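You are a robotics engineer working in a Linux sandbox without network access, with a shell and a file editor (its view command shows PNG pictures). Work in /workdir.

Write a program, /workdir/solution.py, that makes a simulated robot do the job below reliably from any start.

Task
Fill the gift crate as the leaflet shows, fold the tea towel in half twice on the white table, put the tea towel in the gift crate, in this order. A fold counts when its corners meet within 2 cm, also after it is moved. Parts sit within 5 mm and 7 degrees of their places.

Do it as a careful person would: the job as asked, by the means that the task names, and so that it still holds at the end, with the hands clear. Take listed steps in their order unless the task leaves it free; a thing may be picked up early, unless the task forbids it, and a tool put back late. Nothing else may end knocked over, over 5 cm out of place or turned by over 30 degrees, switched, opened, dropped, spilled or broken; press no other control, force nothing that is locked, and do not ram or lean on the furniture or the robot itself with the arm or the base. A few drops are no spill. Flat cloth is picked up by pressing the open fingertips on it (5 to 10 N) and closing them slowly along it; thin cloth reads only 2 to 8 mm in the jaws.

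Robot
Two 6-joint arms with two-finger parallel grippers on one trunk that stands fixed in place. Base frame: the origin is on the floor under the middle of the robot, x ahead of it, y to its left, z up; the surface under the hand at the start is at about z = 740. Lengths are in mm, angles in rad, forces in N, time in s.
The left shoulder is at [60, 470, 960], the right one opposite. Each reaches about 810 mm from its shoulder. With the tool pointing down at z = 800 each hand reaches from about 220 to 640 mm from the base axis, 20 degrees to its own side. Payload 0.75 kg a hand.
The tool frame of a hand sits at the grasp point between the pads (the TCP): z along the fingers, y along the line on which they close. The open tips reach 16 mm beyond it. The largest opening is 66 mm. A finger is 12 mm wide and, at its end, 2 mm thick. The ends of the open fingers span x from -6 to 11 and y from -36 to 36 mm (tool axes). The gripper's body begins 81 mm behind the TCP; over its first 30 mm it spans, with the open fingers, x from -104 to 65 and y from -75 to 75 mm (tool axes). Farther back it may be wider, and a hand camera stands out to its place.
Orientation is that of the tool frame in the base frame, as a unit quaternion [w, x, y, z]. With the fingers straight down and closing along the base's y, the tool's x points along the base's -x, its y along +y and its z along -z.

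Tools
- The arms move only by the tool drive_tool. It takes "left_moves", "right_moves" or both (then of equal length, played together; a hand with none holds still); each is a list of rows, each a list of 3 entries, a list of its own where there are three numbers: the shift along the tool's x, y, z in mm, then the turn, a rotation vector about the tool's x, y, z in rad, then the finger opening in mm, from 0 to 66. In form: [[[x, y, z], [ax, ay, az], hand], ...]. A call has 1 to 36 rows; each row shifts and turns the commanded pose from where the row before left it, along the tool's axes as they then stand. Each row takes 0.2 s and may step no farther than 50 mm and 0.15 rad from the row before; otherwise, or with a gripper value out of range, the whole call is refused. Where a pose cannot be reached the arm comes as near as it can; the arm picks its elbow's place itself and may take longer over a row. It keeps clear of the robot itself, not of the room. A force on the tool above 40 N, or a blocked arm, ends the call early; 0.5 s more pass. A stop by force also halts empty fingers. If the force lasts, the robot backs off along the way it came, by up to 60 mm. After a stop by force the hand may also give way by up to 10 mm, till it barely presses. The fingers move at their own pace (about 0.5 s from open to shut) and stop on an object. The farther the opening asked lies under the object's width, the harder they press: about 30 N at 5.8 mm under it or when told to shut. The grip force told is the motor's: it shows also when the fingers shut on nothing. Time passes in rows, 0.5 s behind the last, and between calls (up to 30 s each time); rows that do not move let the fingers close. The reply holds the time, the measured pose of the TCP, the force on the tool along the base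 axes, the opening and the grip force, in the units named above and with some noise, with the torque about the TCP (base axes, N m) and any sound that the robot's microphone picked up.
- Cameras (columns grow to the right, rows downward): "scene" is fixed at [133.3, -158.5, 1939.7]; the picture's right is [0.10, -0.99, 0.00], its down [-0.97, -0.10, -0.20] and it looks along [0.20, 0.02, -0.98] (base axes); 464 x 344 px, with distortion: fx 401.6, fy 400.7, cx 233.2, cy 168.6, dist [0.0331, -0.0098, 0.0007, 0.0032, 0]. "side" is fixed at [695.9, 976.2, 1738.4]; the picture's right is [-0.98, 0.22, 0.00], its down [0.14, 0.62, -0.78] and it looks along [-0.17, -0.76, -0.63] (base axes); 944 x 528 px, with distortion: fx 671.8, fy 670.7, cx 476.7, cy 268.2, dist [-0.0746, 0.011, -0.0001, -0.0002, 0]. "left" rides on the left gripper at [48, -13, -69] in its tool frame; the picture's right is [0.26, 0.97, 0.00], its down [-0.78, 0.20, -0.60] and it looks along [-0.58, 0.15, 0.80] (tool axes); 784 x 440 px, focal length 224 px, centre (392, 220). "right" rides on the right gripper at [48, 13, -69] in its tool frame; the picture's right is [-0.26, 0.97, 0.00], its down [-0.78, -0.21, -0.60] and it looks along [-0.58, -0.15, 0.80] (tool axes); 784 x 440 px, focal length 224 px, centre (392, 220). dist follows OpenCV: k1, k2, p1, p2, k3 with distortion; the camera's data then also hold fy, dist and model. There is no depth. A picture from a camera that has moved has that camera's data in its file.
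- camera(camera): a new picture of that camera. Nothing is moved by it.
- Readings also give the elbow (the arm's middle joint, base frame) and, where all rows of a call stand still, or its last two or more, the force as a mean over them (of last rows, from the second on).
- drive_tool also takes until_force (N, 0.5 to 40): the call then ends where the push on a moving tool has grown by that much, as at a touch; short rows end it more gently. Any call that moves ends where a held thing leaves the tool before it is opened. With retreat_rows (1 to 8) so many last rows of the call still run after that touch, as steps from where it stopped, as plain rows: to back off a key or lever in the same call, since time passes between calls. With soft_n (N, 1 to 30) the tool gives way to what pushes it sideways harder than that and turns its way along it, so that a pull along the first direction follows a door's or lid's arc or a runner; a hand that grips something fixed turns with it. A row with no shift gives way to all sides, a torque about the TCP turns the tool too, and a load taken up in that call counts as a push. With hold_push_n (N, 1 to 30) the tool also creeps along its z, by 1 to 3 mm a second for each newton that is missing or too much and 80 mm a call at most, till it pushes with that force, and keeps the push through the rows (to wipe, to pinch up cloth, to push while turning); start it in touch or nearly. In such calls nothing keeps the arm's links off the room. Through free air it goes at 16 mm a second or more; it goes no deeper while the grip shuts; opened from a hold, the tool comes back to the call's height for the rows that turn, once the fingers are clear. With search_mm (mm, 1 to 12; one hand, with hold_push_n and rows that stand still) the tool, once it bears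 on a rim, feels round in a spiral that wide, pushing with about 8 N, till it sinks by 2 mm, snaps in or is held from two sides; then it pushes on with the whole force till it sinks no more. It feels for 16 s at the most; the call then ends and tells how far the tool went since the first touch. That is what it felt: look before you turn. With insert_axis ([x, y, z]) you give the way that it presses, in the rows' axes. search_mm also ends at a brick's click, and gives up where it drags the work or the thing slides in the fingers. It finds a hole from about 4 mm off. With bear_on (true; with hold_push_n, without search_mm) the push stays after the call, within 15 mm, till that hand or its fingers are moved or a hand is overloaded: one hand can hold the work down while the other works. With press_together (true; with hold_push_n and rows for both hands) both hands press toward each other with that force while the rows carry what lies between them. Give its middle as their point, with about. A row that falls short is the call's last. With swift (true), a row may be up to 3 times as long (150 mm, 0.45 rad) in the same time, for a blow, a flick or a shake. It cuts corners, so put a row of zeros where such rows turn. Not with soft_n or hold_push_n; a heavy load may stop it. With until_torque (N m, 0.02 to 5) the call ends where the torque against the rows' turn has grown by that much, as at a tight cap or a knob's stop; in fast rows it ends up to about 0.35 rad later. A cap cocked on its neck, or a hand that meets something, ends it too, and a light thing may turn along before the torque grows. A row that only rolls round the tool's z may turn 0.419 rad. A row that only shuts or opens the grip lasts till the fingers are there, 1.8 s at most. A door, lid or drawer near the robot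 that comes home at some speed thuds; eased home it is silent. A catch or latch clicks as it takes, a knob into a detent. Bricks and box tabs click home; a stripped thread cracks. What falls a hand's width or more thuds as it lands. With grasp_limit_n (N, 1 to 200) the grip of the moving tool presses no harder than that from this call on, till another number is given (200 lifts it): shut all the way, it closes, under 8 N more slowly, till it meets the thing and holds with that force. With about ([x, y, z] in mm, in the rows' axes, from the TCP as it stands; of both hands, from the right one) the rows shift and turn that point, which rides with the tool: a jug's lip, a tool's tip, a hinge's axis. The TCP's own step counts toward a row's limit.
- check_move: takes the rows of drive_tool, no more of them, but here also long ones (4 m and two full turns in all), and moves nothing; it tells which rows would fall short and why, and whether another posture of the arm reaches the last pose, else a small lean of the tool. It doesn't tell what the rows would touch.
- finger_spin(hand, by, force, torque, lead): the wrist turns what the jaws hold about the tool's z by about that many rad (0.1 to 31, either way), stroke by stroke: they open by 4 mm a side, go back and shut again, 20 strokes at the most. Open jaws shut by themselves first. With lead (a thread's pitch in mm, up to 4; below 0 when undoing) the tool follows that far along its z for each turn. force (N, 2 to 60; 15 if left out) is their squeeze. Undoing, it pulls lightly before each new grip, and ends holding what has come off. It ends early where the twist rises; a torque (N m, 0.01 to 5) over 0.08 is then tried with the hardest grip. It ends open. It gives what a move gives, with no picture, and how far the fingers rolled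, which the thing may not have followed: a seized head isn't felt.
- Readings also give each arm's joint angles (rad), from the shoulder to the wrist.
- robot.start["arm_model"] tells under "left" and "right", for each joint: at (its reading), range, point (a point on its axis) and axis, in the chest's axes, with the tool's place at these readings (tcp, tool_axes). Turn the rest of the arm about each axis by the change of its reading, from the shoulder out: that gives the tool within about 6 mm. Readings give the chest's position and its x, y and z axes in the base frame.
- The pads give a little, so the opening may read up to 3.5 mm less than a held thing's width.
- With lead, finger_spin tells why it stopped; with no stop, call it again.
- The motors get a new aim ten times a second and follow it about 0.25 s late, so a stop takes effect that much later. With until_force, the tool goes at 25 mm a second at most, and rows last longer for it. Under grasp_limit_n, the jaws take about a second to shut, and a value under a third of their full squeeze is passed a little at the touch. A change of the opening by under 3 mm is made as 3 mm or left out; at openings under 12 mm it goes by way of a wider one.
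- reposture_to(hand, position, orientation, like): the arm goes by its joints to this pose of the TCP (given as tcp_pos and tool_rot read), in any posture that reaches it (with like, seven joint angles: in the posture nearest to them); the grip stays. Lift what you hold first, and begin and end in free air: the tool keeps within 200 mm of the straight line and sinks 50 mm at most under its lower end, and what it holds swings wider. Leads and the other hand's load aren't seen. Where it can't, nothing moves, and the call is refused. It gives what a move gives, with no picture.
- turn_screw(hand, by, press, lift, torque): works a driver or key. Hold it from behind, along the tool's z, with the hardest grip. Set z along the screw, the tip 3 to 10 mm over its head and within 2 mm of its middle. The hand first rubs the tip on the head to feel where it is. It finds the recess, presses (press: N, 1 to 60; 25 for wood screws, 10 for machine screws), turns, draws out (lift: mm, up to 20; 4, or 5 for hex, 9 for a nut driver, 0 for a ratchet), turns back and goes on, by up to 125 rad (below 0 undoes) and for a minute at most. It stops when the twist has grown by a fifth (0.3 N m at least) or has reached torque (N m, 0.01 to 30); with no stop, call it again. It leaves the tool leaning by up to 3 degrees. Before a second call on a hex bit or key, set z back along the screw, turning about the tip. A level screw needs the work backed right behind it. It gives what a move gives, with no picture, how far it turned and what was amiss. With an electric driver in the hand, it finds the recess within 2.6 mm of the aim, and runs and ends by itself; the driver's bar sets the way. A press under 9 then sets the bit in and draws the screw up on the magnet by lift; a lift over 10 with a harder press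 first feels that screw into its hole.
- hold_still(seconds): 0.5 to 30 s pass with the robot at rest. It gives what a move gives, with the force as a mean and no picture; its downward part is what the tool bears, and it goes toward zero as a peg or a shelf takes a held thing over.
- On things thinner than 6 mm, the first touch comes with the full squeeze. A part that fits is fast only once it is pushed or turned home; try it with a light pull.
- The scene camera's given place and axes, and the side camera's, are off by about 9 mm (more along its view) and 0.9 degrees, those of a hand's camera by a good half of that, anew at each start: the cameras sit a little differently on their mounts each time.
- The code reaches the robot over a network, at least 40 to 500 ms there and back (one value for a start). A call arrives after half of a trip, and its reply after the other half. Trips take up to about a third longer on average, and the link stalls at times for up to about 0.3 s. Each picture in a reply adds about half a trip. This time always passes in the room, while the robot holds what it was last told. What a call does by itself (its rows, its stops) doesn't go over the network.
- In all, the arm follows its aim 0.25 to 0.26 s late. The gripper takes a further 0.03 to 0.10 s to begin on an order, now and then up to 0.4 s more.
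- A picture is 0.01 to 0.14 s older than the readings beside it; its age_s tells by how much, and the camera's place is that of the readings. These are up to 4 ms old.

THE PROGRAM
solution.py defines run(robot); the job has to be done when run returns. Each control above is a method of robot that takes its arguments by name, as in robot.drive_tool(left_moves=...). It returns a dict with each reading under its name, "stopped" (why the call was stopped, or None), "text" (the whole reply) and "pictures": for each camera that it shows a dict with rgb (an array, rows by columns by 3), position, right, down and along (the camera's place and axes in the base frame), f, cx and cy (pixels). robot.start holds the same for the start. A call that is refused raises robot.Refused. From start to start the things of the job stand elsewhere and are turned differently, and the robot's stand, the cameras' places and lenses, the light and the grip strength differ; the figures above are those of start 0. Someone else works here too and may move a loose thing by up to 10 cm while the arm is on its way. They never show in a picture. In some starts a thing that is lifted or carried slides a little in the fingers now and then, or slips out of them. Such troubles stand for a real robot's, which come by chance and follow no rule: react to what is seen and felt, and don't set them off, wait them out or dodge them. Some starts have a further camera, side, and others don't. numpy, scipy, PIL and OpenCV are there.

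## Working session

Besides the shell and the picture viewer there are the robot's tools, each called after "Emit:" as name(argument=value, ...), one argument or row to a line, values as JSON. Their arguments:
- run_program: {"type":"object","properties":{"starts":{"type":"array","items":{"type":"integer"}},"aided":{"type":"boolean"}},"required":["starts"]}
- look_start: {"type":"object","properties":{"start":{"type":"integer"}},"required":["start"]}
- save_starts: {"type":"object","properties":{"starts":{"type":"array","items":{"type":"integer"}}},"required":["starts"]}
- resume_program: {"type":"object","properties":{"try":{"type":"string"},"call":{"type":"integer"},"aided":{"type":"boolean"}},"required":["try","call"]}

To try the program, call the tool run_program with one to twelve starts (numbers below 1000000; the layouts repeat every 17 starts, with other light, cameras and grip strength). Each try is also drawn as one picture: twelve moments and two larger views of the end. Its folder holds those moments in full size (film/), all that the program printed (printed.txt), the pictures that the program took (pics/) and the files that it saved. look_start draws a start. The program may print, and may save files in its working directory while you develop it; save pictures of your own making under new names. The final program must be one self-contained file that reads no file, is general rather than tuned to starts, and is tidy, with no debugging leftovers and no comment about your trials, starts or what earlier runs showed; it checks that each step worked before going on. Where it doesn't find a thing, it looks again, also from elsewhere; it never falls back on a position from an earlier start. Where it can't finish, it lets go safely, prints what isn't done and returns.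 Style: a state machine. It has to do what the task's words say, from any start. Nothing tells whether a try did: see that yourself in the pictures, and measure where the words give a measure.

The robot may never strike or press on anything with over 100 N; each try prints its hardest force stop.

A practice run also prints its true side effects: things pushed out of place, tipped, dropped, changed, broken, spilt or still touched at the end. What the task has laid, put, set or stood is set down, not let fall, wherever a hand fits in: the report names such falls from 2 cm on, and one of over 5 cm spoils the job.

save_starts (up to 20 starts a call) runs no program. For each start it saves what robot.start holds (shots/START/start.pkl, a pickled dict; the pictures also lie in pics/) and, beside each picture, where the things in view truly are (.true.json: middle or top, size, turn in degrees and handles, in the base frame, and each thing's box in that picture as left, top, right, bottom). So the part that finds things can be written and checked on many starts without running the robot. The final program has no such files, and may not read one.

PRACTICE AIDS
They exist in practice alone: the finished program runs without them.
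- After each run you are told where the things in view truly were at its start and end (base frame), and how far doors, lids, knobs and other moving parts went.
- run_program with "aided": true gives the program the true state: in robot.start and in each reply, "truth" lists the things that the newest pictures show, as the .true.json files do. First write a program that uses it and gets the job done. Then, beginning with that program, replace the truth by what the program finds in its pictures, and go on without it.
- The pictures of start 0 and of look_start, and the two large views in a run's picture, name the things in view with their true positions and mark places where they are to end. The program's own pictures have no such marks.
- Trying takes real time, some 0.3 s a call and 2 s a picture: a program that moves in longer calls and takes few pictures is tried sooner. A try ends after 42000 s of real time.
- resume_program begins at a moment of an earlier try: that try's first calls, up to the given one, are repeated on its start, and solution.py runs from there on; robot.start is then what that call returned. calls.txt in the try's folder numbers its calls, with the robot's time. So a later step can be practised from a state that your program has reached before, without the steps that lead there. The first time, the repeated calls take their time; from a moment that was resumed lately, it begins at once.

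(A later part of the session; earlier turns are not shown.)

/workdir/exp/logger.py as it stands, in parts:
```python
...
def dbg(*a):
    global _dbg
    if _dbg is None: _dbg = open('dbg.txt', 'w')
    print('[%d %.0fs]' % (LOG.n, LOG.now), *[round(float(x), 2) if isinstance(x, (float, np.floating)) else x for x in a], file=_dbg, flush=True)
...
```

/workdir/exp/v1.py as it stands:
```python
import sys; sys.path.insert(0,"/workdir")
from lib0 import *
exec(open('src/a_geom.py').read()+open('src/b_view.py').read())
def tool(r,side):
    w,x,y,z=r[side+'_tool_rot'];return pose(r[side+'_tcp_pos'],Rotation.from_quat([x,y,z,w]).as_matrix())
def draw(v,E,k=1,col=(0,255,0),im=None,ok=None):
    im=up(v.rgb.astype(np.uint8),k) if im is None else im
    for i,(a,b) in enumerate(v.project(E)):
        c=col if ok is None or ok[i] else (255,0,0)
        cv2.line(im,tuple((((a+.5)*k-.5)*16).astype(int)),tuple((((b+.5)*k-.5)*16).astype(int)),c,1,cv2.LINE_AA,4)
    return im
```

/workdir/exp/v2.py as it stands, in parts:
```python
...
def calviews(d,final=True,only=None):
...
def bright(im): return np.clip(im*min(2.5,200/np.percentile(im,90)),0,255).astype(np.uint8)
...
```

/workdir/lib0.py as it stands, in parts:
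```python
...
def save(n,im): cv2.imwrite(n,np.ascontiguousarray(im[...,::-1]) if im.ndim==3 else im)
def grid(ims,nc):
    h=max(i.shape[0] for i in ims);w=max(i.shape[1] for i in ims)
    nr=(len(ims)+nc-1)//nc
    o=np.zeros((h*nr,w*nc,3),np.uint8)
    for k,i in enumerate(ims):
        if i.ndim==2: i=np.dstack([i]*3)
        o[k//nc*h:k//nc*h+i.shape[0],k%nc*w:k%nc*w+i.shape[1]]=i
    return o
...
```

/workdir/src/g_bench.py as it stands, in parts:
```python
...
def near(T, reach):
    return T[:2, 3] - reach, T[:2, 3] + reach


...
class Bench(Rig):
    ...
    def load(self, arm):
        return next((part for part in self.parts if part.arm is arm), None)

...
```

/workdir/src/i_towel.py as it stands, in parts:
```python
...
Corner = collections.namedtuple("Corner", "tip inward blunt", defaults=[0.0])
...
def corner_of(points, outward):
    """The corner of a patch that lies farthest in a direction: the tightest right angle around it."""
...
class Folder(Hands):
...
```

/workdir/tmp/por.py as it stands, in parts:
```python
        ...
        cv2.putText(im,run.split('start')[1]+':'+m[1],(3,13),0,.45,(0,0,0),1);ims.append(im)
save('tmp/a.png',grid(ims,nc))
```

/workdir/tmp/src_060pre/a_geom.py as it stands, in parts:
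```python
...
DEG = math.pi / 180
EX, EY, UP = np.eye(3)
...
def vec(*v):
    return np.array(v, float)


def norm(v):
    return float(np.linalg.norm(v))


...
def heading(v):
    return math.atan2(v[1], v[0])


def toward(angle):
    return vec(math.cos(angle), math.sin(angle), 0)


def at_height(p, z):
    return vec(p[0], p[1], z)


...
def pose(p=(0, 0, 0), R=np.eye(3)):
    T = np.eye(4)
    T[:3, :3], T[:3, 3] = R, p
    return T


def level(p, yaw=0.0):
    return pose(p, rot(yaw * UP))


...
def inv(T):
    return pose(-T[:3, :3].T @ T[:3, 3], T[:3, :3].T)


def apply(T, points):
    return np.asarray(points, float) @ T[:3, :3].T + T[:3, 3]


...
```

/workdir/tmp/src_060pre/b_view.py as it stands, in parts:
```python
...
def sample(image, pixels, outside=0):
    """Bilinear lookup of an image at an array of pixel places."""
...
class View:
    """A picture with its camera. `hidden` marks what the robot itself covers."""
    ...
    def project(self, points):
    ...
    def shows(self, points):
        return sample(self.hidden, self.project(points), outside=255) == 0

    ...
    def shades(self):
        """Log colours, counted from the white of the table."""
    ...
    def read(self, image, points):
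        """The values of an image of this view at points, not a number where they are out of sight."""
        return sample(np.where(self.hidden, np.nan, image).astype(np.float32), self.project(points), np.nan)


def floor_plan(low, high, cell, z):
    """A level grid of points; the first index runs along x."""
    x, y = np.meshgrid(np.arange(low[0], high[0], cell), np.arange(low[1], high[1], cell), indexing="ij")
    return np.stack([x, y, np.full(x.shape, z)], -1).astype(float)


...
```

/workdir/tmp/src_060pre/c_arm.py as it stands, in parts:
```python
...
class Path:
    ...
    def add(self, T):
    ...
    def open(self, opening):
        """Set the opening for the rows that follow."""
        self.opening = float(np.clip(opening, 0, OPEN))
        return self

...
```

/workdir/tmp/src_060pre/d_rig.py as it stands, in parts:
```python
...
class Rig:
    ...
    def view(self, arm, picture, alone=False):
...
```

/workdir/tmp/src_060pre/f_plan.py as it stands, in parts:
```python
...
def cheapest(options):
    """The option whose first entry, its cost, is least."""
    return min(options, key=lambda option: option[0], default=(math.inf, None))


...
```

```bash
cd /workdir; cat > tmp/vf0.py <<'E'
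"collect portraits into tmp/por.pkl"
exec(open('exp/v2.py').read())
out=[]
for d in sorted(sum([glob.glob('runs/%s*'%a) for a in sys.argv[1:]],[])):
    run=d.split('/')[1];txt=open(d+'/dbg.txt').read()
    ms=list(re.finditer(r'\[(\d+) \d+s\]   portrait (\w+) (\w+) (\d+) \[(.*?)\] \[(.*?)\]',txt))
    if not ms: continue
    V=calviews(run,final=False,only=[int(m[1]) for m in ms])
    for m in ms:
        if m[4]=='270' and m[2]!='crate': continue
        v=V[int(m[1])];o=re.findall(r'F1 order (\d) (\d) (\d) (\d)',txt[:m.start()])
        out.append(dict(run=run,n=int(m[1]),kind=m[2],side=m[3],h=int(m[4]),tip=vec(*map(float,m[5].split())),inward=vec(*map(float,m[6].split())),
          C=np.array(v.truth['tea towel']['own_corners']),order=[int(x) for x in o[-1]] if o else None,pic=dict(v.picture,rgb=v.picture['rgb'].astype(np.uint8)),T=v.T,hidden=np.packbits(v.hidden>0)))
pickle.dump(out,open('tmp/por.pkl','wb'));print(len(out))
E
time python3 tmp/vf0.py 051 054 060
cat > tmp/vf.py <<'E'
exec(open('exp/v2.py').read())
P=pickle.load(open('tmp/por.pkl','rb'))
def mkview(p):
    v=View(p['pic'],p['T']);v.hidden=np.unpackbits(p['hidden'])[:v.hidden.size].reshape(v.hidden.shape)*255;return v
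def checks(stripes,size):
    return cv2.GaussianBlur(np.add.outer(*[((np.arange(size)+.5-s)%36<18).astype(np.float32) for s in stripes]),(0,0),1)
def match(view,corner,stripes,z,reach,size=44):
    red=view.shades[...,0]-view.shades[...,1];opts=[];tpl=checks(stripes,size)
    for turn in np.linspace(-.24,.24,13):
        frame=level(at_height(corner.tip,z),heading(corner.inward)-math.pi/4+turn)
        pic=np.nan_to_num(view.read(red,apply(frame,floor_plan((.5-reach,)*2,(reach+size,)*2,1,0))))
        s=cv2.matchTemplate(pic,tpl,cv2.TM_CCOEFF_NORMED);i=np.unravel_index(s.argmax(),s.shape)
        opts.append((1-s.max(),frame@pose((i[0]-reach,i[1]-reach,0)),turn))
    return cheapest(opts)
def layers(p):
    "true corners bottom..top at this portrait"
    o,C=p['order'],p['C']+(3,-2,0)
    if o is None: return None,None
    idx=o if p['kind']!='F1' else o[:2] if p['side']=='left' else [o[3],o[2]]
    return idx,C[idx]
E
cat > tmp/vf1.py <<'E'
exec(open('tmp/vf.py').read())
for p in P:
    if p['kind']!='F1' or p['h']!=165 or p['order'] is None: continue
    idx,C=layers(p);v=mkview(p)
    r=sorted((round(match(v,Corner(C[-1],p['inward']),(a,b),746,5)[0],2),a,b) for a in (6,12,24,30) for b in (6,12,24,30) if (a+b)%12)
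    print(p['run'],p['side'],idx,(C[-1]-C[0]).round(),r[:2])
E
python3 tmp/vf1.py | head -60
```

```text
278
051_start150 left [0, 3] [2. 4. 1.] [(np.float32(0.14), 6, 12), (np.float32(0.18), 12, 6)]
051_start150 right [1, 2] [1. 5. 3.] [(np.float32(0.23), 6, 12), (np.float32(0.25), 6, 24)]
051_start150 left [1, 2] [-4.  1.  4.] [(np.float32(0.2), 24, 6), (np.float32(0.22), 12, 6)]
051_start150 right [0, 3] [-7. 11.  1.] [(np.float32(0.16), 12, 6), (np.float32(0.18), 6, 12)]
051_start151 left [2, 1] [25. -9.  2.] [(np.float32(0.44), 12, 30), (np.float32(0.44), 24, 6)]
051_start151 right [3, 0] [-21.  29.   3.] [(np.float32(0.14), 12, 6), (np.float32(0.17), 24, 6)]
051_start151 left [2, 1] [2. 1. 5.] [(np.float32(0.12), 24, 30), (np.float32(0.14), 12, 30)]
051_start151 right [3, 0] [10.  8. 21.] [(np.float32(0.14), 12, 30), (np.float32(0.16), 12, 6)]
051_start152 left [1, 2] [-8.  1.  2.] [(np.float32(0.14), 24, 6), (np.float32(0.15), 12, 6)]
051_start152 right [0, 3] [-4.  5.  0.] [(np.float32(0.16), 6, 12), (np.float32(0.16), 12, 6)]
051_start152 left [0, 3] [-5. -4.  7.] [(np.float32(0.15), 30, 12), (np.float32(0.17), 6, 12)]
051_start152 right [1, 2] [13. -4.  2.] [(np.float32(0.39), 6, 24), (np.float32(0.41), 6, 12)]
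051_start153 left [1, 2] [1. 3. 1.] [(np.float32(0.12), 24, 6), (np.float32(0.17), 12, 6)]
051_start153 right [0, 3] [2. 2. 3.] [(np.float32(0.13), 12, 6), (np.float32(0.15), 6, 12)]
051_start153 left [2, 1] [2. 3. 3.] [(np.float32(0.21), 12, 30), (np.float32(0.28), 6, 24)]
051_start153 right [3, 0] [-23.  18. -11.] [(np.float32(0.15), 24, 6), (np.float32(0.22), 30, 12)]
051_start154 left [1, 2] [-3. -4.  1.] [(np.float32(0.14), 24, 6), (np.float32(0.19), 12, 6)]
051_start154 right [0, 3] [ 8. -3.  2.] [(np.float32(0.14), 12, 6), (np.float32(0.16), 6, 12)]
051_start154 left [3, 0] [18. -3. -3.] [(np.float32(0.21), 12, 30), (np.float32(0.23), 6, 24)]
051_start154 right [2, 1] [-3.  8.  0.] [(np.float32(0.21), 30, 24), (np.float32(0.3), 24, 30)]
051_start155 left [3, 0] [-2. -6.  1.] [(np.float32(0.14), 6, 24), (np.float32(0.2), 12, 30)]
051_start155 right [2, 1] [0. 9. 5.] [(np.float32(0.23), 30, 24), (np.float32(0.32), 30, 12)]
051_start155 left [3, 0] [11.  3. -4.] [(np.float32(0.18), 12, 30), (np.float32(0.31), 6, 24)]
051_start155 right [2, 1] [10.  3.  3.] [(np.float32(0.15), 30, 24), (np.float32(0.17), 6, 24)]
051_start156 left [1, 2] [-13.  -3.   0.] [(np.float32(0.31), 24, 6), (np.float32(0.4), 30, 12)]
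051_start156 right [0, 3] [11.  0.  4.] [(np.float32(0.15), 12, 6), (np.float32(0.2), 6, 12)]
051_start156 left [1, 2] [-8. -2.  1.] [(np.float32(0.14), 24, 6), (np.float32(0.23), 12, 6)]
051_start156 right [0, 3] [14. -2. -3.] [(np.float32(0.22), 12, 6), (np.float32(0.25), 12, 30)]
051_start157 left [1, 2] [-4.  5.  2.] [(np.float32(0.12), 24, 6), (np.float32(0.19), 12, 6)]
051_start157 right [0, 3] [-8.  4.  2.] [(np.float32(0.13), 12, 6), (np.float32(0.14), 6, 12)]
051_start157 left [2, 1] [-1. 11.  5.] [(np.float32(0.13), 24, 30), (np.float32(0.2), 12, 30)]
051_start157 right [3, 0] [-20.   7.  -9.] [(np.float32(0.14), 24, 6), (np.float32(0.23), 30, 12)]
051_start159 left [1, 2] [-1.  7.  3.] [(np.float32(0.18), 24, 6), (np.float32(0.2), 12, 6)]
051_start159 right [0, 3] [-7.  5.  2.] [(np.float32(0.17), 12, 6), (np.float32(0.18), 6, 12)]
051_start159 left [0, 3] [9. 5. 1.] [(np.float32(0.21), 6, 12), (np.float32(0.23), 12, 6)]
051_start159 right [1, 2] [-9.  9.  8.] [(np.float32(0.15), 6, 24), (np.float32(0.21), 12, 30)]
051_start160 left [1, 2] [10.  1.  2.] [(np.float32(0.18), 24, 6), (np.float32(0.24), 30, 12)]
051_start160 right [0, 3] [-8.  3.  5.] [(np.float32(0.17), 6, 12), (np.float32(0.17), 12, 6)]
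051_start160 left [1, 2] [-16.  -5.  -4.] [(np.float32(0.22), 24, 30), (np.float32(0.24), 12, 6)]
051_start160 right [0, 3] [-3.  4.  9.] [(np.float32(0.25), 30, 12), (np.float32(0.28), 12, 30)]
051_start161 left [1, 2] [-1.  2.  2.] [(np.float32(0.15), 24, 6), (np.float32(0.26), 30, 12)]
051_start161 right [0, 3] [-2.  2.  3.] [(np.float32(0.13), 12, 6), (np.float32(0.18), 6, 12)]
051_start161 left [0, 3] [5. 4. 2.] [(np.float32(0.14), 6, 12), (np.float32(0.19), 30, 12)]
051_start161 right [1, 2] [-6.  6.  3.] [(np.float32(0.12), 6, 24), (np.float32(0.2), 12, 30)]
054_start170 left [2, 1] [ 6. -2.  2.] [(np.float32(0.2), 24, 30), (np.float32(0.32), 12, 30)]
054_start170 right [3, 0] [-5. 10.  1.] [(np.float32(0.16), 30, 12), (np.float32(0.28), 24, 6)]
054_start171 left [1, 2] [-1.  4.  1.] [(np.float32(0.14), 24, 6), (np.float32(0.23), 12, 6)]
054_start171 right [0, 3] [-4.  3.  2.] [(np.float32(0.13), 12, 6), (np.float32(0.15), 6, 12)]
054_start172 left [1, 2] [-14.  -2.  -1.] [(np.float32(0.16), 24, 6), (np.float32(0.23), 24, 30)]
054_start172 right [0, 3] [-9.  3.  4.] [(np.float32(0.17), 12, 6), (np.float32(0.21), 12, 30)]
054_start173 left [1, 2] [0. 0. 2.] [(np.float32(0.15), 24, 6), (np.float32(0.19), 12, 6)]
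054_start173 right [0, 3] [14. -1.  3.] [(np.float32(0.13), 12, 6), (np.float32(0.16), 6, 12)]
054_start175 left [1, 2] [2. 1. 1.] [(np.float32(0.12), 24, 6), (np.float32(0.25), 12, 6)]
054_start175 right [0, 3] [0. 1. 2.] [(np.float32(0.13), 12, 6), (np.float32(0.14), 6, 12)]
054_start177 left [1, 2] [-4.  2.  2.] [(np.float32(0.33), 24, 30), (np.float32(0.34), 12, 6)]
054_start177 right [0, 3] [-2.  3.  2.] [(np.float32(0.15), 6, 12), (np.float32(0.15), 12, 6)]
054_start178 left [1, 2] [ 2. -5.  1.] [(np.float32(0.19), 24, 6), (np.float32(0.29), 30, 12)]
054_start178 right [0, 3] [2. 1. 3.] [(np.float32(0.16), 12, 6), (np.float32(0.2), 6, 12)]
054_start181 left [1, 2] [-7.  1.  2.] [(np.float32(0.16), 24, 6), (np.float32(0.21), 12, 6)]
054_start181 right [0, 3] [-7. 16.  5.] [(np.float32(0.25), 12, 6), (np.float32(0.28), 6, 12)]
real	0m10.672s
user	0m6.877s
sys	0m1.525s
Exception ignored on flushing sys.stdout:
BrokenPipeError: [Errno 32] Broken pipe
```

```bash
cd /workdir; cat > tmp/vf1.py <<'E'
exec(open('tmp/vf.py').read())
TY={2:(24,12),3:(6,12),0:(6,30),1:(24,30)}
kind,h,size=sys.argv[1],int(sys.argv[2]),int(sys.argv[3]);E=[]
for p in P:
    if p['kind']!=kind or p['h']!=h or p['order'] is None: continue
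    idx,C=layers(p);v=mkview(p);st=TY[idx[-1]]
    st=st[::-1] if (p['side']=='right') and kind=='F1' else st
    if kind=='F2': st=st
    c=Corner(p['tip'],p['inward']);z={'F1':746,'F2':752,'crate':758}[kind]
    d,T,turn=match(v,c,st,z,18,size)
    F=level(c.tip,heading(c.inward)-math.pi/4);L=lambda q:apply(inv(F),q)[...,:2].round()
    vis=v.shows(apply(F,floor_plan((-25,-25),(60,60),5,5))).mean()
    tr=norm(C[-1]-C[0]) if kind=='F1' else np.linalg.norm(C[:,None]-C,axis=-1).max()
    E.append((tr,p['run'][1:3]+p['run'][-3:],p['n'],p['side'][0],'d%.2f'%d,'est',L(T[:3,3]),'top',L(C[-1]),'bot',L(C[0]),'dz',round(C[-1,2]-C[0,2]),'turn',round(turn/DEG),'vis%.2f'%vis))
for e in sorted(E,key=lambda e:e[0]): print(round(e[0]),*e[1:])
E
python3 tmp/vf1.py F1 165 44
```

```text
2 54173 488 l d0.15 est [-3. -5.] top [ 1. -3.] bot [ 1. -3.] dz 2 turn 5 vis0.76
2 54175 611 r d0.12 est [-6. -2.] top [-6. -2.] bot [-6. -3.] dz 2 turn -2 vis0.85
2 60197 399 r d0.15 est [ 7. -5.] top [10. -3.] bot [10. -4.] dz 2 turn -5 vis0.83
2 60220 446 l d0.12 est [-9. -5.] top [-6. -4.] bot [-5. -4.] dz 2 turn 0 vis0.82
2 54175 606 l d0.12 est [-7. -2.] top [-4. -1.] bot [-3. -3.] dz 1 turn 0 vis0.84
3 51161 435 l d0.14 est [-7. -1.] top [-7. -1.] bot [-5. -0.] dz 2 turn 0 vis0.83
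3 60187 435 l d0.13 est [-3. -2.] top [-2. -1.] bot [-4. -0.] dz 2 turn 2 vis0.84
3 60220 451 r d0.12 est [-2. -4.] top [-3. -4.] bot [-2. -2.] dz 2 turn 0 vis0.87
3 51153 557 l d0.13 est [-7. -7.] top [-3. -6.] bot [ 0. -7.] dz 1 turn 0 vis0.87
3 60201 414 l d0.14 est [-5. -2.] top [-3.  5.] bot [-1.  7.] dz 2 turn 2 vis0.86
4 54178 402 r d0.16 est [-4. -2.] top [-3. -1.] bot [-5. -2.] dz 3 turn -7 vis0.84
4 60200 581 l d0.14 est [ 0. -0.] top [-0.  3.] bot [-3.  5.] dz 1 turn 2 vis0.85
4 51153 562 r d0.13 est [-1. -2.] top [-2. -2.] bot [-4. -4.] dz 3 turn 0 vis0.85
4 51161 440 r d0.14 est [-0.  7.] top [1. 9.] bot [3. 7.] dz 3 turn -5 vis0.88
4 54177 428 r d0.13 est [-1.  2.] top [6. 1.] bot [ 8. -2.] dz 2 turn 0 vis0.83
4 54171 412 l d0.14 est [-6. -4.] top [-5. -1.] bot [-1. -0.] dz 1 turn 0 vis0.90
4 60201 419 r d0.14 est [ 4. -3.] top [ 9. -3.] bot [ 8. -4.] dz 4 turn -2 vis0.76
5 51150 442 l d0.14 est [-6. -5.] top [-5.  1.] bot [-1. -1.] dz 1 turn 0 vis0.81
5 51153 775 l d0.30 est [-10.  -7.] top [-4. -6.] bot [-1. -8.] dz 3 turn 5 vis0.86
5 54177 423 l d0.32 est [-5.  1.] top [-2.  5.] bot [0. 9.] dz 2 turn 0 vis0.63
5 51154 487 l d0.14 est [ 5. -4.] top [8. 2.] bot [4. 4.] dz 1 turn 5 vis0.81
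5 60202 514 r d0.13 est [-8.  6.] top [-2.  6.] bot [1. 2.] dz 1 turn 0 vis0.86
5 54171 417 r d0.13 est [-2. -3.] top [ 0. -4.] bot [ 4. -7.] dz 2 turn 0 vis0.80
5 54186 429 r d0.13 est [-4. -3.] top [-3. -1.] bot [ 2. -1.] dz 2 turn 0 vis0.87
5 51151 1137 l d0.12 est [-4. -3.] top [1. 2.] bot [ 2. -0.] dz 5 turn -5 vis0.84
5 54178 397 l d0.17 est [3. 6.] top [4. 5.] bot [-1.  3.] dz 1 turn 0 vis0.84
6 51150 683 l d0.16 est [ -1. -10.] top [ 1. -3.] bot [2. 1.] dz 4 turn 7 vis0.81
6 51150 447 r d0.22 est [ 0. -1.] top [7. 0.] bot [ 6. -5.] dz 3 turn 2 vis0.75
6 51152 459 r d0.16 est [-1. -2.] top [-1. -4.] bot [ 4. -9.] dz 0 turn -2 vis0.80
6 51155 725 l d0.13 est [-5. -7.] top [-5. -1.] bot [-11.   0.] dz 1 turn 7 vis0.87
6 54185 596 l d0.15 est [-2. -6.] top [0. 0.] bot [-2.  6.] dz 1 turn 2 vis0.85
6 60197 394 l d0.13 est [ 1. -7.] top [ 1. -2.] bot [-4.  2.] dz 1 turn 7 vis0.83
7 54170 413 l d0.20 est [-1. -9.] top [-3. -8.] bot [ -5. -14.] dz 2 turn 7 vis0.92
7 60200 586 r d0.16 est [ 9. -6.] top [13. -6.] bot [ 7. -4.] dz 2 turn -2 vis0.80
7 51157 468 l d0.12 est [-5. -1.] top [-3.  4.] bot [1. 8.] dz 2 turn 0 vis0.84
7 51161 722 l d0.14 est [-5. -1.] top [-3.  1.] bot [ 1. -4.] dz 2 turn 0 vis0.84
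7 54186 424 l d0.13 est [-6. -7.] top [-7. -4.] bot [-4.  2.] dz 2 turn 2 vis0.81
7 60194 396 l d0.23 est [18. -0.] top [-9. -1.] bot [-11.   6.] dz 1 turn -14 vis0.71
7 54181 448 l d0.15 est [ -1. -12.] top [ 0. -7.] bot [1. 0.] dz 2 turn 5 vis0.90
7 54185 601 r d0.13 est [-5. -4.] top [ 1. -3.] bot [ 8. -2.] dz 2 turn 0 vis0.85
7 60194 401 r d0.12 est [-8. -2.] top [ 1. -2.] bot [ 8. -0.] dz 2 turn 0 vis0.90
8 51159 579 l d0.17 est [-6. -7.] top [-6. -0.] bot [1. 1.] dz 3 turn 2 vis0.85
8 60191 411 r d0.14 est [-4. -2.] top [ 2. -3.] bot [ 6. -9.] dz 3 turn 0 vis0.84
8 60193 485 r d0.14 est [-5. -1.] top [ 4. -1.] bot [10. -6.] dz 0 turn -2 vis0.74
8 60189 386 r d0.12 est [-5.  0.] top [2. 1.] bot [9. 1.] dz 4 turn -2 vis0.80
8 60191 406 l d0.14 est [-9. -1.] top [-7.  3.] bot [-0. -1.] dz 0 turn 0 vis0.87
8 51152 454 l d0.13 est [-7. -6.] top [-3. -2.] bot [-2.  6.] dz 2 turn 2 vis0.84
8 51156 880 l d0.14 est [-9. -8.] top [-7. -6.] bot [-9.  2.] dz 1 turn 0 vis0.75
9 51154 696 r d0.21 est [-7.  5.] top [-5.  2.] bot [-2. -6.] dz 0 turn -5 vis0.81
9 51154 492 r d0.14 est [ 7. -3.] top [10. -7.] bot [ 2. -5.] dz 2 turn -2 vis0.82
9 51159 584 r d0.17 est [-10.   3.] top [-7. -0.] bot [ 0. -5.] dz 2 turn -2 vis0.78
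9 51161 727 r d0.12 est [-5.  2.] top [-3.  3.] bot [ 3. -3.] dz 3 turn -2 vis0.81
9 51157 473 r d0.12 est [-5.  1.] top [-1. -1.] bot [ 7. -5.] dz 2 turn -2 vis0.90
9 60187 440 r d0.14 est [ 5. -2.] top [ 6. -1.] bot [-2.  3.] dz 2 turn 0 vis0.85
9 51152 653 l d0.17 est [-10. -12.] top [-5. -9.] bot [-10.  -5.] dz 7 turn 0 vis0.82
10 51160 461 r d0.14 est [-8. -4.] top [-1. -3.] bot [ 7. -6.] dz 5 turn 0 vis0.92
10 51160 456 l d0.18 est [-0. -7.] top [ 0. -2.] bot [  1. -12.] dz 2 turn 5 vis0.83
10 51155 730 r d0.17 est [18.  1.] top [-9.  5.] bot [-9. -4.] dz 5 turn -7 vis0.84
10 51160 931 r d0.15 est [-10.  -1.] top [3. 2.] bot [ 6. -2.] dz 9 turn -7 vis0.85
10 54172 399 r d0.17 est [-10.   3.] top [-4.  5.] bot [5. 2.] dz 4 turn -7 vis0.80
10 51159 1241 l d0.21 est [ 0. -2.] top [1. 5.] bot [ 6. -4.] dz 1 turn 5 vis0.83
11 51155 1136 r d0.26 est [18.  3.] top [16. -1.] bot [ 6. -5.] dz 3 turn -5 vis0.83
11 60199 403 l d0.16 est [-9. -6.] top [-6. -1.] bot [-2.  9.] dz 2 turn 0 vis0.89
11 54170 418 r d0.12 est [-5.  1.] top [-10.   2.] bot [-5. -7.] dz 1 turn -5 vis0.88
11 60189 381 l d0.15 est [-8. -6.] top [-8. -1.] bot [-9. 10.] dz 3 turn 0 vis0.79
12 60196 439 l d0.21 est [ 1. 18.] top [ 2. 15.] bot [-0.  4.] dz 2 turn 7 vis0.82
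12 51156 534 r d0.15 est [ 7. -5.] top [ 5. -5.] bot [-6. -5.] dz 4 turn -2 vis0.76
12 51155 1131 l d0.14 est [-10.   7.] top [-6.  3.] bot [-2. -8.] dz -4 turn -2 vis0.84
12 51157 881 l d0.14 est [-13.  -1.] top [-11.   2.] bot [-0.  3.] dz 5 turn -2 vis0.84
13 51150 688 r d0.16 est [-7.  4.] top [-6.  4.] bot [ 1. -7.] dz 1 turn -5 vis0.79
13 60196 444 r d0.16 est [ 4. -2.] top [ 8. -0.] bot [-5. -0.] dz 2 turn -2 vis0.87
13 51156 529 l d0.12 est [ 2. 18.] top [  3. -15.] bot [ 0. -2.] dz 0 turn 5 vis0.74
14 51152 658 r d0.13 est [ 8. 10.] top [-24.   5.] bot [-38.   9.] dz 2 turn -9 vis0.80
14 54172 394 l d0.15 est [ -4. -10.] top [-5. -3.] bot [-7. 11.] dz -1 turn 5 vis0.88
14 54173 493 r d0.13 est [ 9. -4.] top [10. -9.] bot [-4. -8.] dz 3 turn 0 vis0.87
14 51156 885 r d0.22 est [-1. -6.] top [ 3. -5.] bot [-11.  -3.] dz -3 turn -9 vis0.77
15 51159 1246 r d0.16 est [-3. -1.] top [-1. -3.] bot [  7. -13.] dz 8 turn -2 vis0.75
17 51160 926 l d0.19 est [ 3. 18.] top [ 2. -3.] bot [-3. 13.] dz -4 turn 5 vis0.80
18 54181 453 r d0.25 est [-11.   4.] top [-7.  4.] bot [  0. -12.] dz 5 turn -14 vis0.80
18 51154 691 l d0.32 est [-6. 18.] top [-4. 22.] bot [-7.  4.] dz -3 turn 2 vis0.80
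20 60199 408 r d0.14 est [-4. 10.] top [-30.  13.] bot [-14.   0.] dz -1 turn -9 vis0.88
22 60193 480 l d0.29 est [  3. -18.] top [-2. 20.] bot [ 1. -1.] dz -5 turn 5 vis0.87
23 51157 886 r d0.14 est [-7. -2.] top [-4. -3.] bot [ 16. -10.] dz -9 turn -2 vis0.81
23 60202 509 l d0.18 est [-14.  16.] top [-7. 11.] bot [ -8. -12.] dz 2 turn 2 vis0.84
25 51151 1142 r d0.16 est [-7. -4.] top [ 4. -0.] bot [-6. -8.] dz 21 turn 0 vis0.87
27 51151 747 l d0.47 est [4. 6.] top [19. 15.] bot [ 12. -10.] dz 2 turn -5 vis0.83
31 51153 780 r d0.15 est [-15.   7.] top [-14.   8.] bot [ 9. -9.] dz -11 turn -11 vis0.85
36 51151 752 r d0.12 est [19.  6.] top [-4.  8.] bot [ 19. -20.] dz 3 turn -5 vis0.79
```

```bash
cd /workdir; for d in runs/060_*; do python3 - $d <<'E'
import sys,re
t=open(sys.argv[1]+'/dbg.txt').read()
for m in re.finditer(r'F1 unpinched (left .*)\n(?:.*\n)*?.*patted.* (left .*)\n',t): print(sys.argv[1][-3:],m[1],'->',m[2])
E
done; cat > tmp/vf2.py <<'E'
exec(open('tmp/vf.py').read())
TY={2:(24,12),3:(6,12),0:(6,30),1:(24,30)};R=[]
for d in sorted(glob.glob('runs/060*')+glob.glob('runs/054*')):
    run=d.split('/')[1];txt=open(d+'/dbg.txt').read()
    for m in re.finditer(r'== TAKE_END\n((?:.*\n)*?).*  aim',txt):
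        ms=list(re.finditer(r'\[(\d+) \d+s\]   corner (\w+) True \[(.*?)\] (-?\d+) (\d+)',m[1]))
        V=calviews(run,final=False,only=[int(k[1]) for k in ms])
        for k in ms:
            v=V[int(k[1])];tip=vec(*map(float,k[3].split()),740);C=np.array(v.truth['tea towel']['own_corners'])+(3,-2,0);i=np.linalg.norm(C-tip,axis=1).argmin()
            c=Corner(tip,toward(int(k[4])*DEG));s=1 if k[2]=='left' else -1
            r=sorted(((*match(v,c,ty[::s],742,8),j) for j,ty in TY.items()),key=lambda o:o[0])
            F=level(c.tip,heading(c.inward)-math.pi/4);L=lambda q:apply(inv(F),q)[...,:2].round()
            R.append(np.r_[L(C[i]),L(C[i])-L(r[0][1][:3,3])])
            print(run[1:3]+run[-3:],k[2][0],'ok' if r[0][3]==i else 'WRONG',i,'d %.2f %.2f'%(r[0][0],r[1][0]),'est',L(r[0][1][:3,3]),'true',L(C[i]),'z',round(C[i,2]-740),'blunt',k[5])
print(np.mean(R,0),np.std(R,0))
E
python3 tmp/vf2.py | tail -42
```

```text
187 left (1, -3, 2) right (9, -2, 2) -> left (-1, -2, 2) right (8, -4, 2)
189 left (-9, -1, 3) right (-7, 1, 4) -> left (-11, -1, 3) right (-7, 0, 4)
191 left (6, 7, -1) right (-3, 6, 2) -> left (4, 7, 0) right (-4, 6, 3)
193 left (19, 3, -6) right (-6, 5, 0) -> left (21, 4, -5) right (-6, 5, 0)
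194 left (-2, -1, 1) right (-6, 1, 2) -> left (-7, -1, 1) right (-7, -1, 2)
196 left (16, -1, 2) right (19, -3, 2) -> left (11, -3, 2) right (13, -1, 2)
197 left (9, -5, 1) right (2, 3, 2) -> left (-4, -5, 1) right (0, 1, 2)
199 left (-3, 4, 1) right (16, 2, 2) -> left (-10, 4, 2) right (-15, 13, -1)
200 left (0, -3, 2) right (7, -1, 2) -> left (-2, -3, 1) right (6, -2, 2)
201 left (-2, 4, 2) right (4, 4, 3) -> left (-2, 2, 2) right (1, 1, 4)
202 left (37, 0, 2) right (-1, 4, 3) -> left (23, 1, 2) right (-3, 4, 1)
220 left (3, 1, 0) right (-1, -1, 2) -> left (0, 1, 2) right (-1, -2, 2)
54175 r WRONG 0 d 0.15 0.30 est [2. 8.] true [ 4. 47.] z 1 blunt 4
54175 l ok 2 d 0.12 0.30 est [ 0. -1.] true [ 4. -1.] z 1 blunt 2
54175 r ok 3 d 0.11 0.26 est [ 1. -2.] true [ 2. -2.] z 1 blunt 8
54177 l ok 2 d 0.15 0.23 est [0. 0.] true [5. 8.] z 1 blunt 3
54177 r ok 3 d 0.13 0.19 est [ 1. -4.] true [ 8. -4.] z 1 blunt 9
54178 l ok 2 d 0.18 0.26 est [1. 0.] true [1. 3.] z 1 blunt 4
54178 r ok 3 d 0.13 0.17 est [ 1. -5.] true [ 4. -2.] z 1 blunt 8
54181 l ok 2 d 0.13 0.27 est [-1.  0.] true [5. 7.] z 1 blunt 5
54181 r ok 3 d 0.13 0.18 est [ 0. -5.] true [ 6. -5.] z 2 blunt 9
54185 l ok 2 d 0.16 0.27 est [ 0. -2.] true [2. 3.] z 1 blunt 1
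54185 r ok 3 d 0.13 0.18 est [ 4. -5.] true [ 6. -4.] z 1 blunt 8
54186 l ok 2 d 0.15 0.28 est [ 3. -2.] true [0. 2.] z 7 blunt 6
54186 r ok 3 d 0.13 0.18 est [ 1. -5.] true [ 2. -2.] z 1 blunt 8
60187 l ok 2 d 0.12 0.27 est [0. 1.] true [1. 2.] z 1 blunt 3
60187 r ok 3 d 0.12 0.30 est [7. 6.] true [ 9. 57.] z 2 blunt 8
60187 l ok 1 d 0.11 0.27 est [0. 1.] true [0. 1.] z 1 blunt 1
60187 r WRONG 0 d 0.19 0.22 est [4. 7.] true [ 2. 51.] z 3 blunt 3
60187 l ok 2 d 0.12 0.29 est [0. 0.] true [1. 0.] z 1 blunt 2
60187 r ok 3 d 0.11 0.25 est [ 1. -2.] true [ 2. -2.] z 1 blunt 8
60189 l ok 2 d 0.12 0.25 est [-1.  1.] true [-3.  4.] z 1 blunt 1
60189 r ok 3 d 0.13 0.18 est [ 1. -5.] true [ 9. -2.] z 3 blunt 8
60191 l ok 2 d 0.13 0.26 est [-1. -1.] true [0. 4.] z 1 blunt 2
60191 r ok 3 d 0.15 0.17 est [ 1. -6.] true [ 8. -5.] z 1 blunt 9
60193 l ok 2 d 0.17 0.29 est [0. 0.] true [4. 5.] z 1 blunt 3
60193 r ok 3 d 0.12 0.21 est [ 1. -4.] true [ 8. -6.] z 1 blunt 8
60194 l ok 2 d 0.13 0.26 est [ 0. -1.] true [2. 7.] z 1 blunt 1
60194 r ok 3 d 0.13 0.18 est [ 1. -4.] true [11. -3.] z 1 blunt 8
60196 l ok 2 d 0.12 0.34 est [0. 0.] true [0. 1.] z 1 blunt 2
60196 r ok 3 d 0.12 0.19 est [ 0. -4.] true [ 4. -2.] z 1 blunt 8
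60197 l ok 2 d 0.12 0.26 est [-1.  0.] true [-2.  3.] z 1 blunt 3
60197 r ok 3 d 0.13 0.16 est [ 2. -5.] true [ 6. -2.] z 1 blunt 8
60199 l ok 2 d 0.16 0.23 est [0. 1.] true [4. 7.] z 1 blunt 4
60199 r ok 3 d 0.14 0.15 est [ 1. -6.] true [ 8. -6.] z 1 blunt 8
60200 l ok 2 d 0.15 0.27 est [ 0. -0.] true [-1.  3.] z 1 blunt 2
60200 r ok 3 d 0.14 0.15 est [ 1. -6.] true [ 7. -4.] z 1 blunt 9
60201 l ok 2 d 0.11 0.37 est [ 1. -1.] true [2. 5.] z 1 blunt 1
60201 r ok 3 d 0.12 0.24 est [ 1. -3.] true [ 8. -4.] z 1 blunt 7
60202 l ok 3 d 0.12 0.28 est [-2.  1.] true [-1.  8.] z 1 blunt 7
60202 r ok 2 d 0.11 0.33 est [-1.  1.] true [ 4. -0.] z 1 blunt 2
60220 l ok 2 d 0.10 0.30 est [ 1. -2.] true [ 2. -2.] z 1 blunt 1
60220 r ok 3 d 0.12 0.21 est [ 1. -4.] true [-0. -3.] z 1 blunt 8
[3.2  3.44 2.56 4.88] [ 3.36 12.83  3.12 10.44]
```

```bash
cd /workdir; cat > tmp/vf3.py <<'E'
exec(open('tmp/vf.py').read())
TY={2:(24,12),3:(6,12),0:(6,30),1:(24,30)};R=[];ims=[]
for d in sorted(glob.glob('runs/060*'))[:8]:
    run=d.split('/')[1];txt=open(d+'/dbg.txt').read()
    for m in re.finditer(r'F1 order.*\n((?:.*\n)*?).*  opened',txt):
        ms=list(re.finditer(r'\[(\d+) \d+s\]   corner (\w+) (\w+) \[(.*?)\] (-?\d+) (\d+)',m[1]))
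        V=calviews(run,final=False,only=[int(k[1]) for k in ms])
        for k in ms:
            v=V[int(k[1])];tip=vec(*map(float,k[4].split()),741);s=1 if k[2]=='left' else -1
            a,b=np.meshgrid(np.arange(60,-60,-1/2),np.arange(90,-30,-1/2));px=v.project(tip+b[...,None]*EX+(a[...,None]-30*s)*EY).astype(np.float32)
            im=bright(np.maximum(cv2.remap(v.rgb,px,None,cv2.INTER_CUBIC),0));cv2.circle(im,(120-60*s,180),2,(0,0,255),-1)
            cv2.putText(im,run[-3:]+k[2][0]+k[3][0],(3,13),0,.45,(0,0,0),1);ims.append(im)
save('tmp/a.png',grid(ims,6))
E
python3 tmp/vf3.py
```

```text
(no output)
```

View /workdir/tmp/a.png

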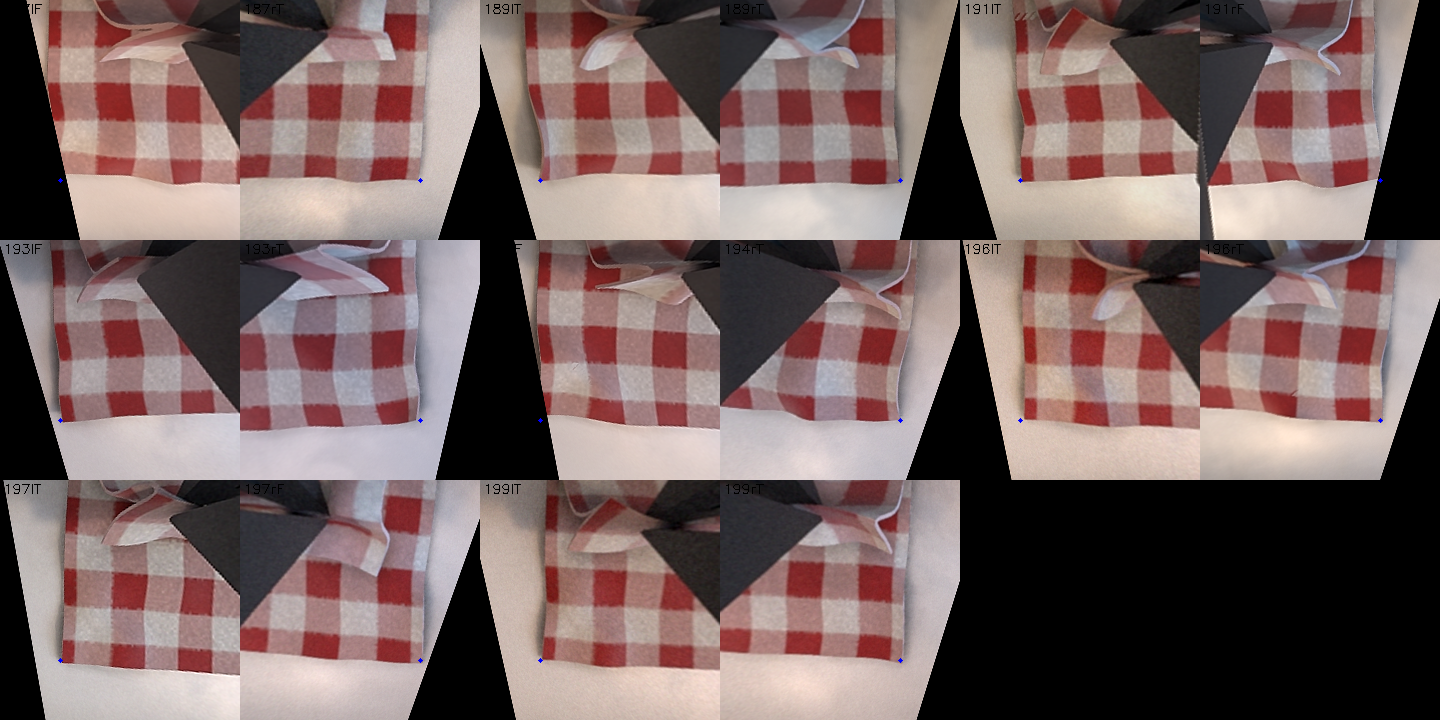

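```bash
cd /workdir; cat > tmp/vf4.py <<'E'
exec(open('tmp/vf.py').read())
TY={2:(24,12),3:(6,12),0:(6,30),1:(24,30)};E=[]
f=Folder.__new__(Folder)
def sil(v,c,z,reach=40):
    red=(v.shades@vec(1,-1.8,.8)>.11)&(v.shades[...,0]>-1.9)&(v.hidden==0)
    labels,count=ndimage.label(red,np.ones((3,3)));sizes=np.r_[0,np.bincount(labels.ravel())[1:]]
    m=(ndimage.binary_fill_holes((sizes>max(150,sizes.max()/6))[labels])>v.hidden).astype(np.uint8)
    plan=floor_plan(*near(pose(c.tip),reach+12),1,z);pts=plan[sample(255*m,v.project(plan))>127]
    return corner_of(pts,-c.inward)
def zone(v,T,st,size):
    pic=np.nan_to_num(v.read(v.shades[...,0]-v.shades[...,1],apply(T,floor_plan((.5,.5),(size,size),1,0))))
    return 1-cv2.matchTemplate(pic,checks(st,size),cv2.TM_CCOEFF_NORMED)[0,0]
if __name__=='__main__':
  for p in P:
    if p['kind']!='F1' or p['h']!=int(sys.argv[1]) or p['order'] is None: continue
    txt=open('runs/%s/dbg.txt'%p['run']).read();txt=txt[:txt.index('[%d '%p['n'])];txt=txt[txt.rindex('F1 order'):]
    k=list(re.finditer(r'\[(\d+) \d+s\]   corner %s (\w+) \['%p['side'],txt))
    if not k: continue
    hv=calviews(p['run'],final=False,only=[int(k[-1][1])])[int(k[-1][1])]
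    idx,C=layers(p);v=mkview(p);s=1 if p['side']=='left' else -1
    c=Corner(p['tip'],p['inward']);db,B,_=match(hv,c,TY[idx[0]][::s],742,16)
    F=level(B[:3,3],heading(c.inward)-math.pi/4);c=Corner(at_height(B[:3,3],740),c.inward)
    d,T,turn=match(v,c,TY[idx[1]][::s],746,18);R=F[:3,:3]
    est=((T[:3,3]-B[:3,3])@R)[:2][::s];tr=((C[1]-C[0])@R)[:2][::s];S=sil(v,c,744);so=((S.tip-c.tip)@R)[:2][::s]
    E.append((norm(C[1]-C[0]),p['run'][1:3]+p['run'][-3:],p['n'],p['side'][0],db,d,zone(v,T,TY[idx[1]][::s],24),est,tr,C[1,2]-C[0,2],so,S.blunt,turn,((p['tip']-B[:3,3])@R)[:2][::s]))
  pickle.dump(E,open('tmp/E.pkl','wb'))
  for e in sorted(E,key=lambda e:e[0]):
    if e[0]>9.5 or norm(e[7])>11 or e[5]>.22 or e[4]>.25 or e[6]>.35: print(round(e[0]),*e[1:4],'d %.2f %.2f %.2f'%e[4:7],'est',e[7].round(),'true',e[8].round(),round(e[9]),'sil',e[10].round(),round(e[11]),'turn',round(e[12]/DEG))
  for s in 'lr':
    D=np.array([np.r_[e[7]-e[8],e[13]] for e in E if e[3]==s and e[0]<15 and norm(e[7]-e[8])<15]);print(s,len(D),np.median(D,0),D.std(0))
E
time python3 tmp/vf4.py 165
```

```text
3 60187 435 l d 0.32 0.13 0.18 est [-2.  2.] true [ 2. -1.] 2 sil [-9.  9.] 8 turn 2
3 51153 557 l d 0.31 0.13 0.19 est [-7. -3.] true [-3.  1.] 1 sil [-9.  0.] 9 turn 0
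5 51153 775 l d 0.29 0.30 0.85 est [-7. -1.] true [-3.  2.] 3 sil [-12.   4.] 9 turn 5
5 54177 423 l d 0.12 0.32 0.45 est [-5. -0.] true [-2. -4.] 2 sil [-10.  16.] 4 turn 2
6 51150 447 r d 0.12 0.22 0.31 est [2. 1.] true [5. 1.] 3 sil [-2.  2.] 1 turn 2
6 51155 725 l d 0.13 0.13 0.12 est [  1. -11.] true [ 6. -2.] 1 sil [ -2. -12.] 4 turn 7
7 60194 396 l d 0.25 0.22 0.23 est [19.  5.] true [ 2. -7.] 1 sil [-13.  11.] 2 turn -11
8 51159 579 l d 0.25 0.17 0.25 est [-8. -5.] true [-7. -1.] 3 sil [-8. -4.] 1 turn 2
8 51156 880 l d 0.25 0.14 0.15 est [-8. -4.] true [ 2. -8.] 1 sil [-11.  -2.] 5 turn 2
9 51154 696 r d 0.12 0.21 0.56 est [5. 0.] true [ 8. -3.] 0 sil [-4.  3.] 5 turn -5
10 51160 461 r d 0.15 0.14 0.11 est [-4. -7.] true [ 3. -8.] 5 sil [ -1. -10.] 6 turn 0
10 51160 456 l d 0.22 0.18 0.18 est [-2. -4.] true [-1. 10.] 2 sil [  8. -20.] 10 turn 5
10 51155 730 r d 0.14 0.23 0.54 est [  5. -10.] true [ 9. -0.] 5 sil [-5. -7.] 5 turn -9
10 51160 931 r d 0.13 0.15 0.14 est [  1. -11.] true [ 4. -3.] 9 sil [  3. -12.] 7 turn -7
10 54172 399 r d 0.14 0.17 0.14 est [  3. -10.] true [ 3. -9.] 4 sil [ 0. -1.] 11 turn -7
10 51159 1241 l d 0.18 0.21 0.13 est [-0.  1.] true [-4.  9.] 1 sil [  2. -10.] 6 turn 5
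11 51155 1136 r d 0.14 0.32 0.57 est [-0. 18.] true [ 4. 10.] 3 sil [-8.  4.] 1 turn -7
11 60199 403 l d 0.16 0.16 0.16 est [-10.  -6.] true [ -3. -10.] 2 sil [-10.  -6.] 2 turn 0
11 54170 418 r d 0.12 0.12 0.13 est [ 8. -7.] true [10. -6.] 1 sil [  4. -11.] 7 turn -5
11 60189 381 l d 0.28 0.15 0.16 est [-4. -6.] true [  1. -11.] 3 sil [-4. -7.] 1 turn 0
12 60196 439 l d 0.16 0.24 0.35 est [ 1. 18.] true [ 2. 11.] 2 sil [-3.  4.] 2 turn 9
12 51156 534 r d 0.14 0.15 0.13 est [-2.  9.] true [ 0. 11.] 4 sil [-5.  4.] 8 turn -2
12 51155 1131 l d 0.16 0.14 0.09 est [-3. 13.] true [-4. 11.] -4 sil [  5. -10.] 12 turn 0
12 51157 881 l d 0.12 0.14 0.28 est [-12.  -3.] true [-11.  -1.] 5 sil [-17.  -1.] 6 turn -2
13 51150 688 r d 0.14 0.16 0.15 est [ 6. -7.] true [11. -8.] 1 sil [-6. -0.] 4 turn -5
13 60196 444 r d 0.14 0.16 0.17 est [-1.  5.] true [-0. 13.] 2 sil [-0. -7.] 2 turn -2
13 51156 529 l d 0.23 0.17 0.28 est [-0. 18.] true [  3. -13.] 0 sil [-8.  8.] 17 turn 7
14 51152 658 r d 0.10 0.13 0.14 est [12.  8.] true [-3. 13.] 2 sil [  1. -11.] 13 turn -11
14 54172 394 l d 0.24 0.15 0.18 est [ -3. -10.] true [  3. -14.] -1 sil [-4. -9.] 3 turn 5
14 54173 493 r d 0.14 0.13 0.11 est [ 1. 12.] true [-1. 14.] 3 sil [ 0. -2.] 3 turn 0
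14 51156 885 r d 0.14 0.22 0.21 est [-2.  2.] true [-2. 14.] -3 sil [-8. -5.] 9 turn -9
15 51159 1246 r d 0.14 0.16 0.15 est [-1. -3.] true [10. -8.] 8 sil [-11.   1.] 7 turn -2
17 51160 926 l d 0.18 0.13 0.15 est [ 1. 16.] true [  5. -16.] -4 sil [-6. -2.] 14 turn -2
18 54181 453 r d 0.12 0.25 0.15 est [  9. -10.] true [16. -7.] 5 sil [-5. -8.] 7 turn -14
18 51154 691 l d 0.17 0.35 0.35 est [ 6. 19.] true [ 3. 18.] -3 sil [-1. -1.] 6 turn 9
20 60199 408 r d 0.14 0.14 0.13 est [12. -6.] true [ 12. -16.] -1 sil [  6. -25.] 14 turn -9
22 60193 480 l d 0.10 0.29 0.58 est [ 2. 19.] true [-3. 21.] -5 sil [-5. -8.] 3 turn 14
23 51157 886 r d 0.12 0.14 0.15 est [12. 19.] true [  7. -20.] -9 sil [ 13. -15.] 14 turn -5
23 60202 509 l d 0.18 0.19 0.22 est [-9. 17.] true [ 0. 23.] 2 sil [  7. -15.] 14 turn 7
25 51151 1142 r d 0.16 0.12 0.16 est [ 0. 10.] true [ 7. 10.] 21 sil [  1. -31.] 7 turn 0
27 51151 747 l d 0.18 0.31 0.60 est [11. 18.] true [ 7. 26.] 2 sil [  4. -35.] 13 turn 2
31 51153 780 r d 0.18 0.12 0.12 est [11. 17.] true [ 17. -24.] -11 sil [ 19. -22.] 11 turn -2
36 51151 752 r d 0.13 0.11 0.10 est [-11.  15.] true [ 28. -23.] 3 sil [-34.   5.] 20 turn -5
l 37 [-2.99 -0.46  0.    1.  ] [2.86 4.32 1.93 2.75]
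r 36 [-2.17  0.89  1.    1.  ] [2.24 4.29 2.18 1.7 ]
real	0m16.922s
user	0m15.771s
sys	0m0.576s
```

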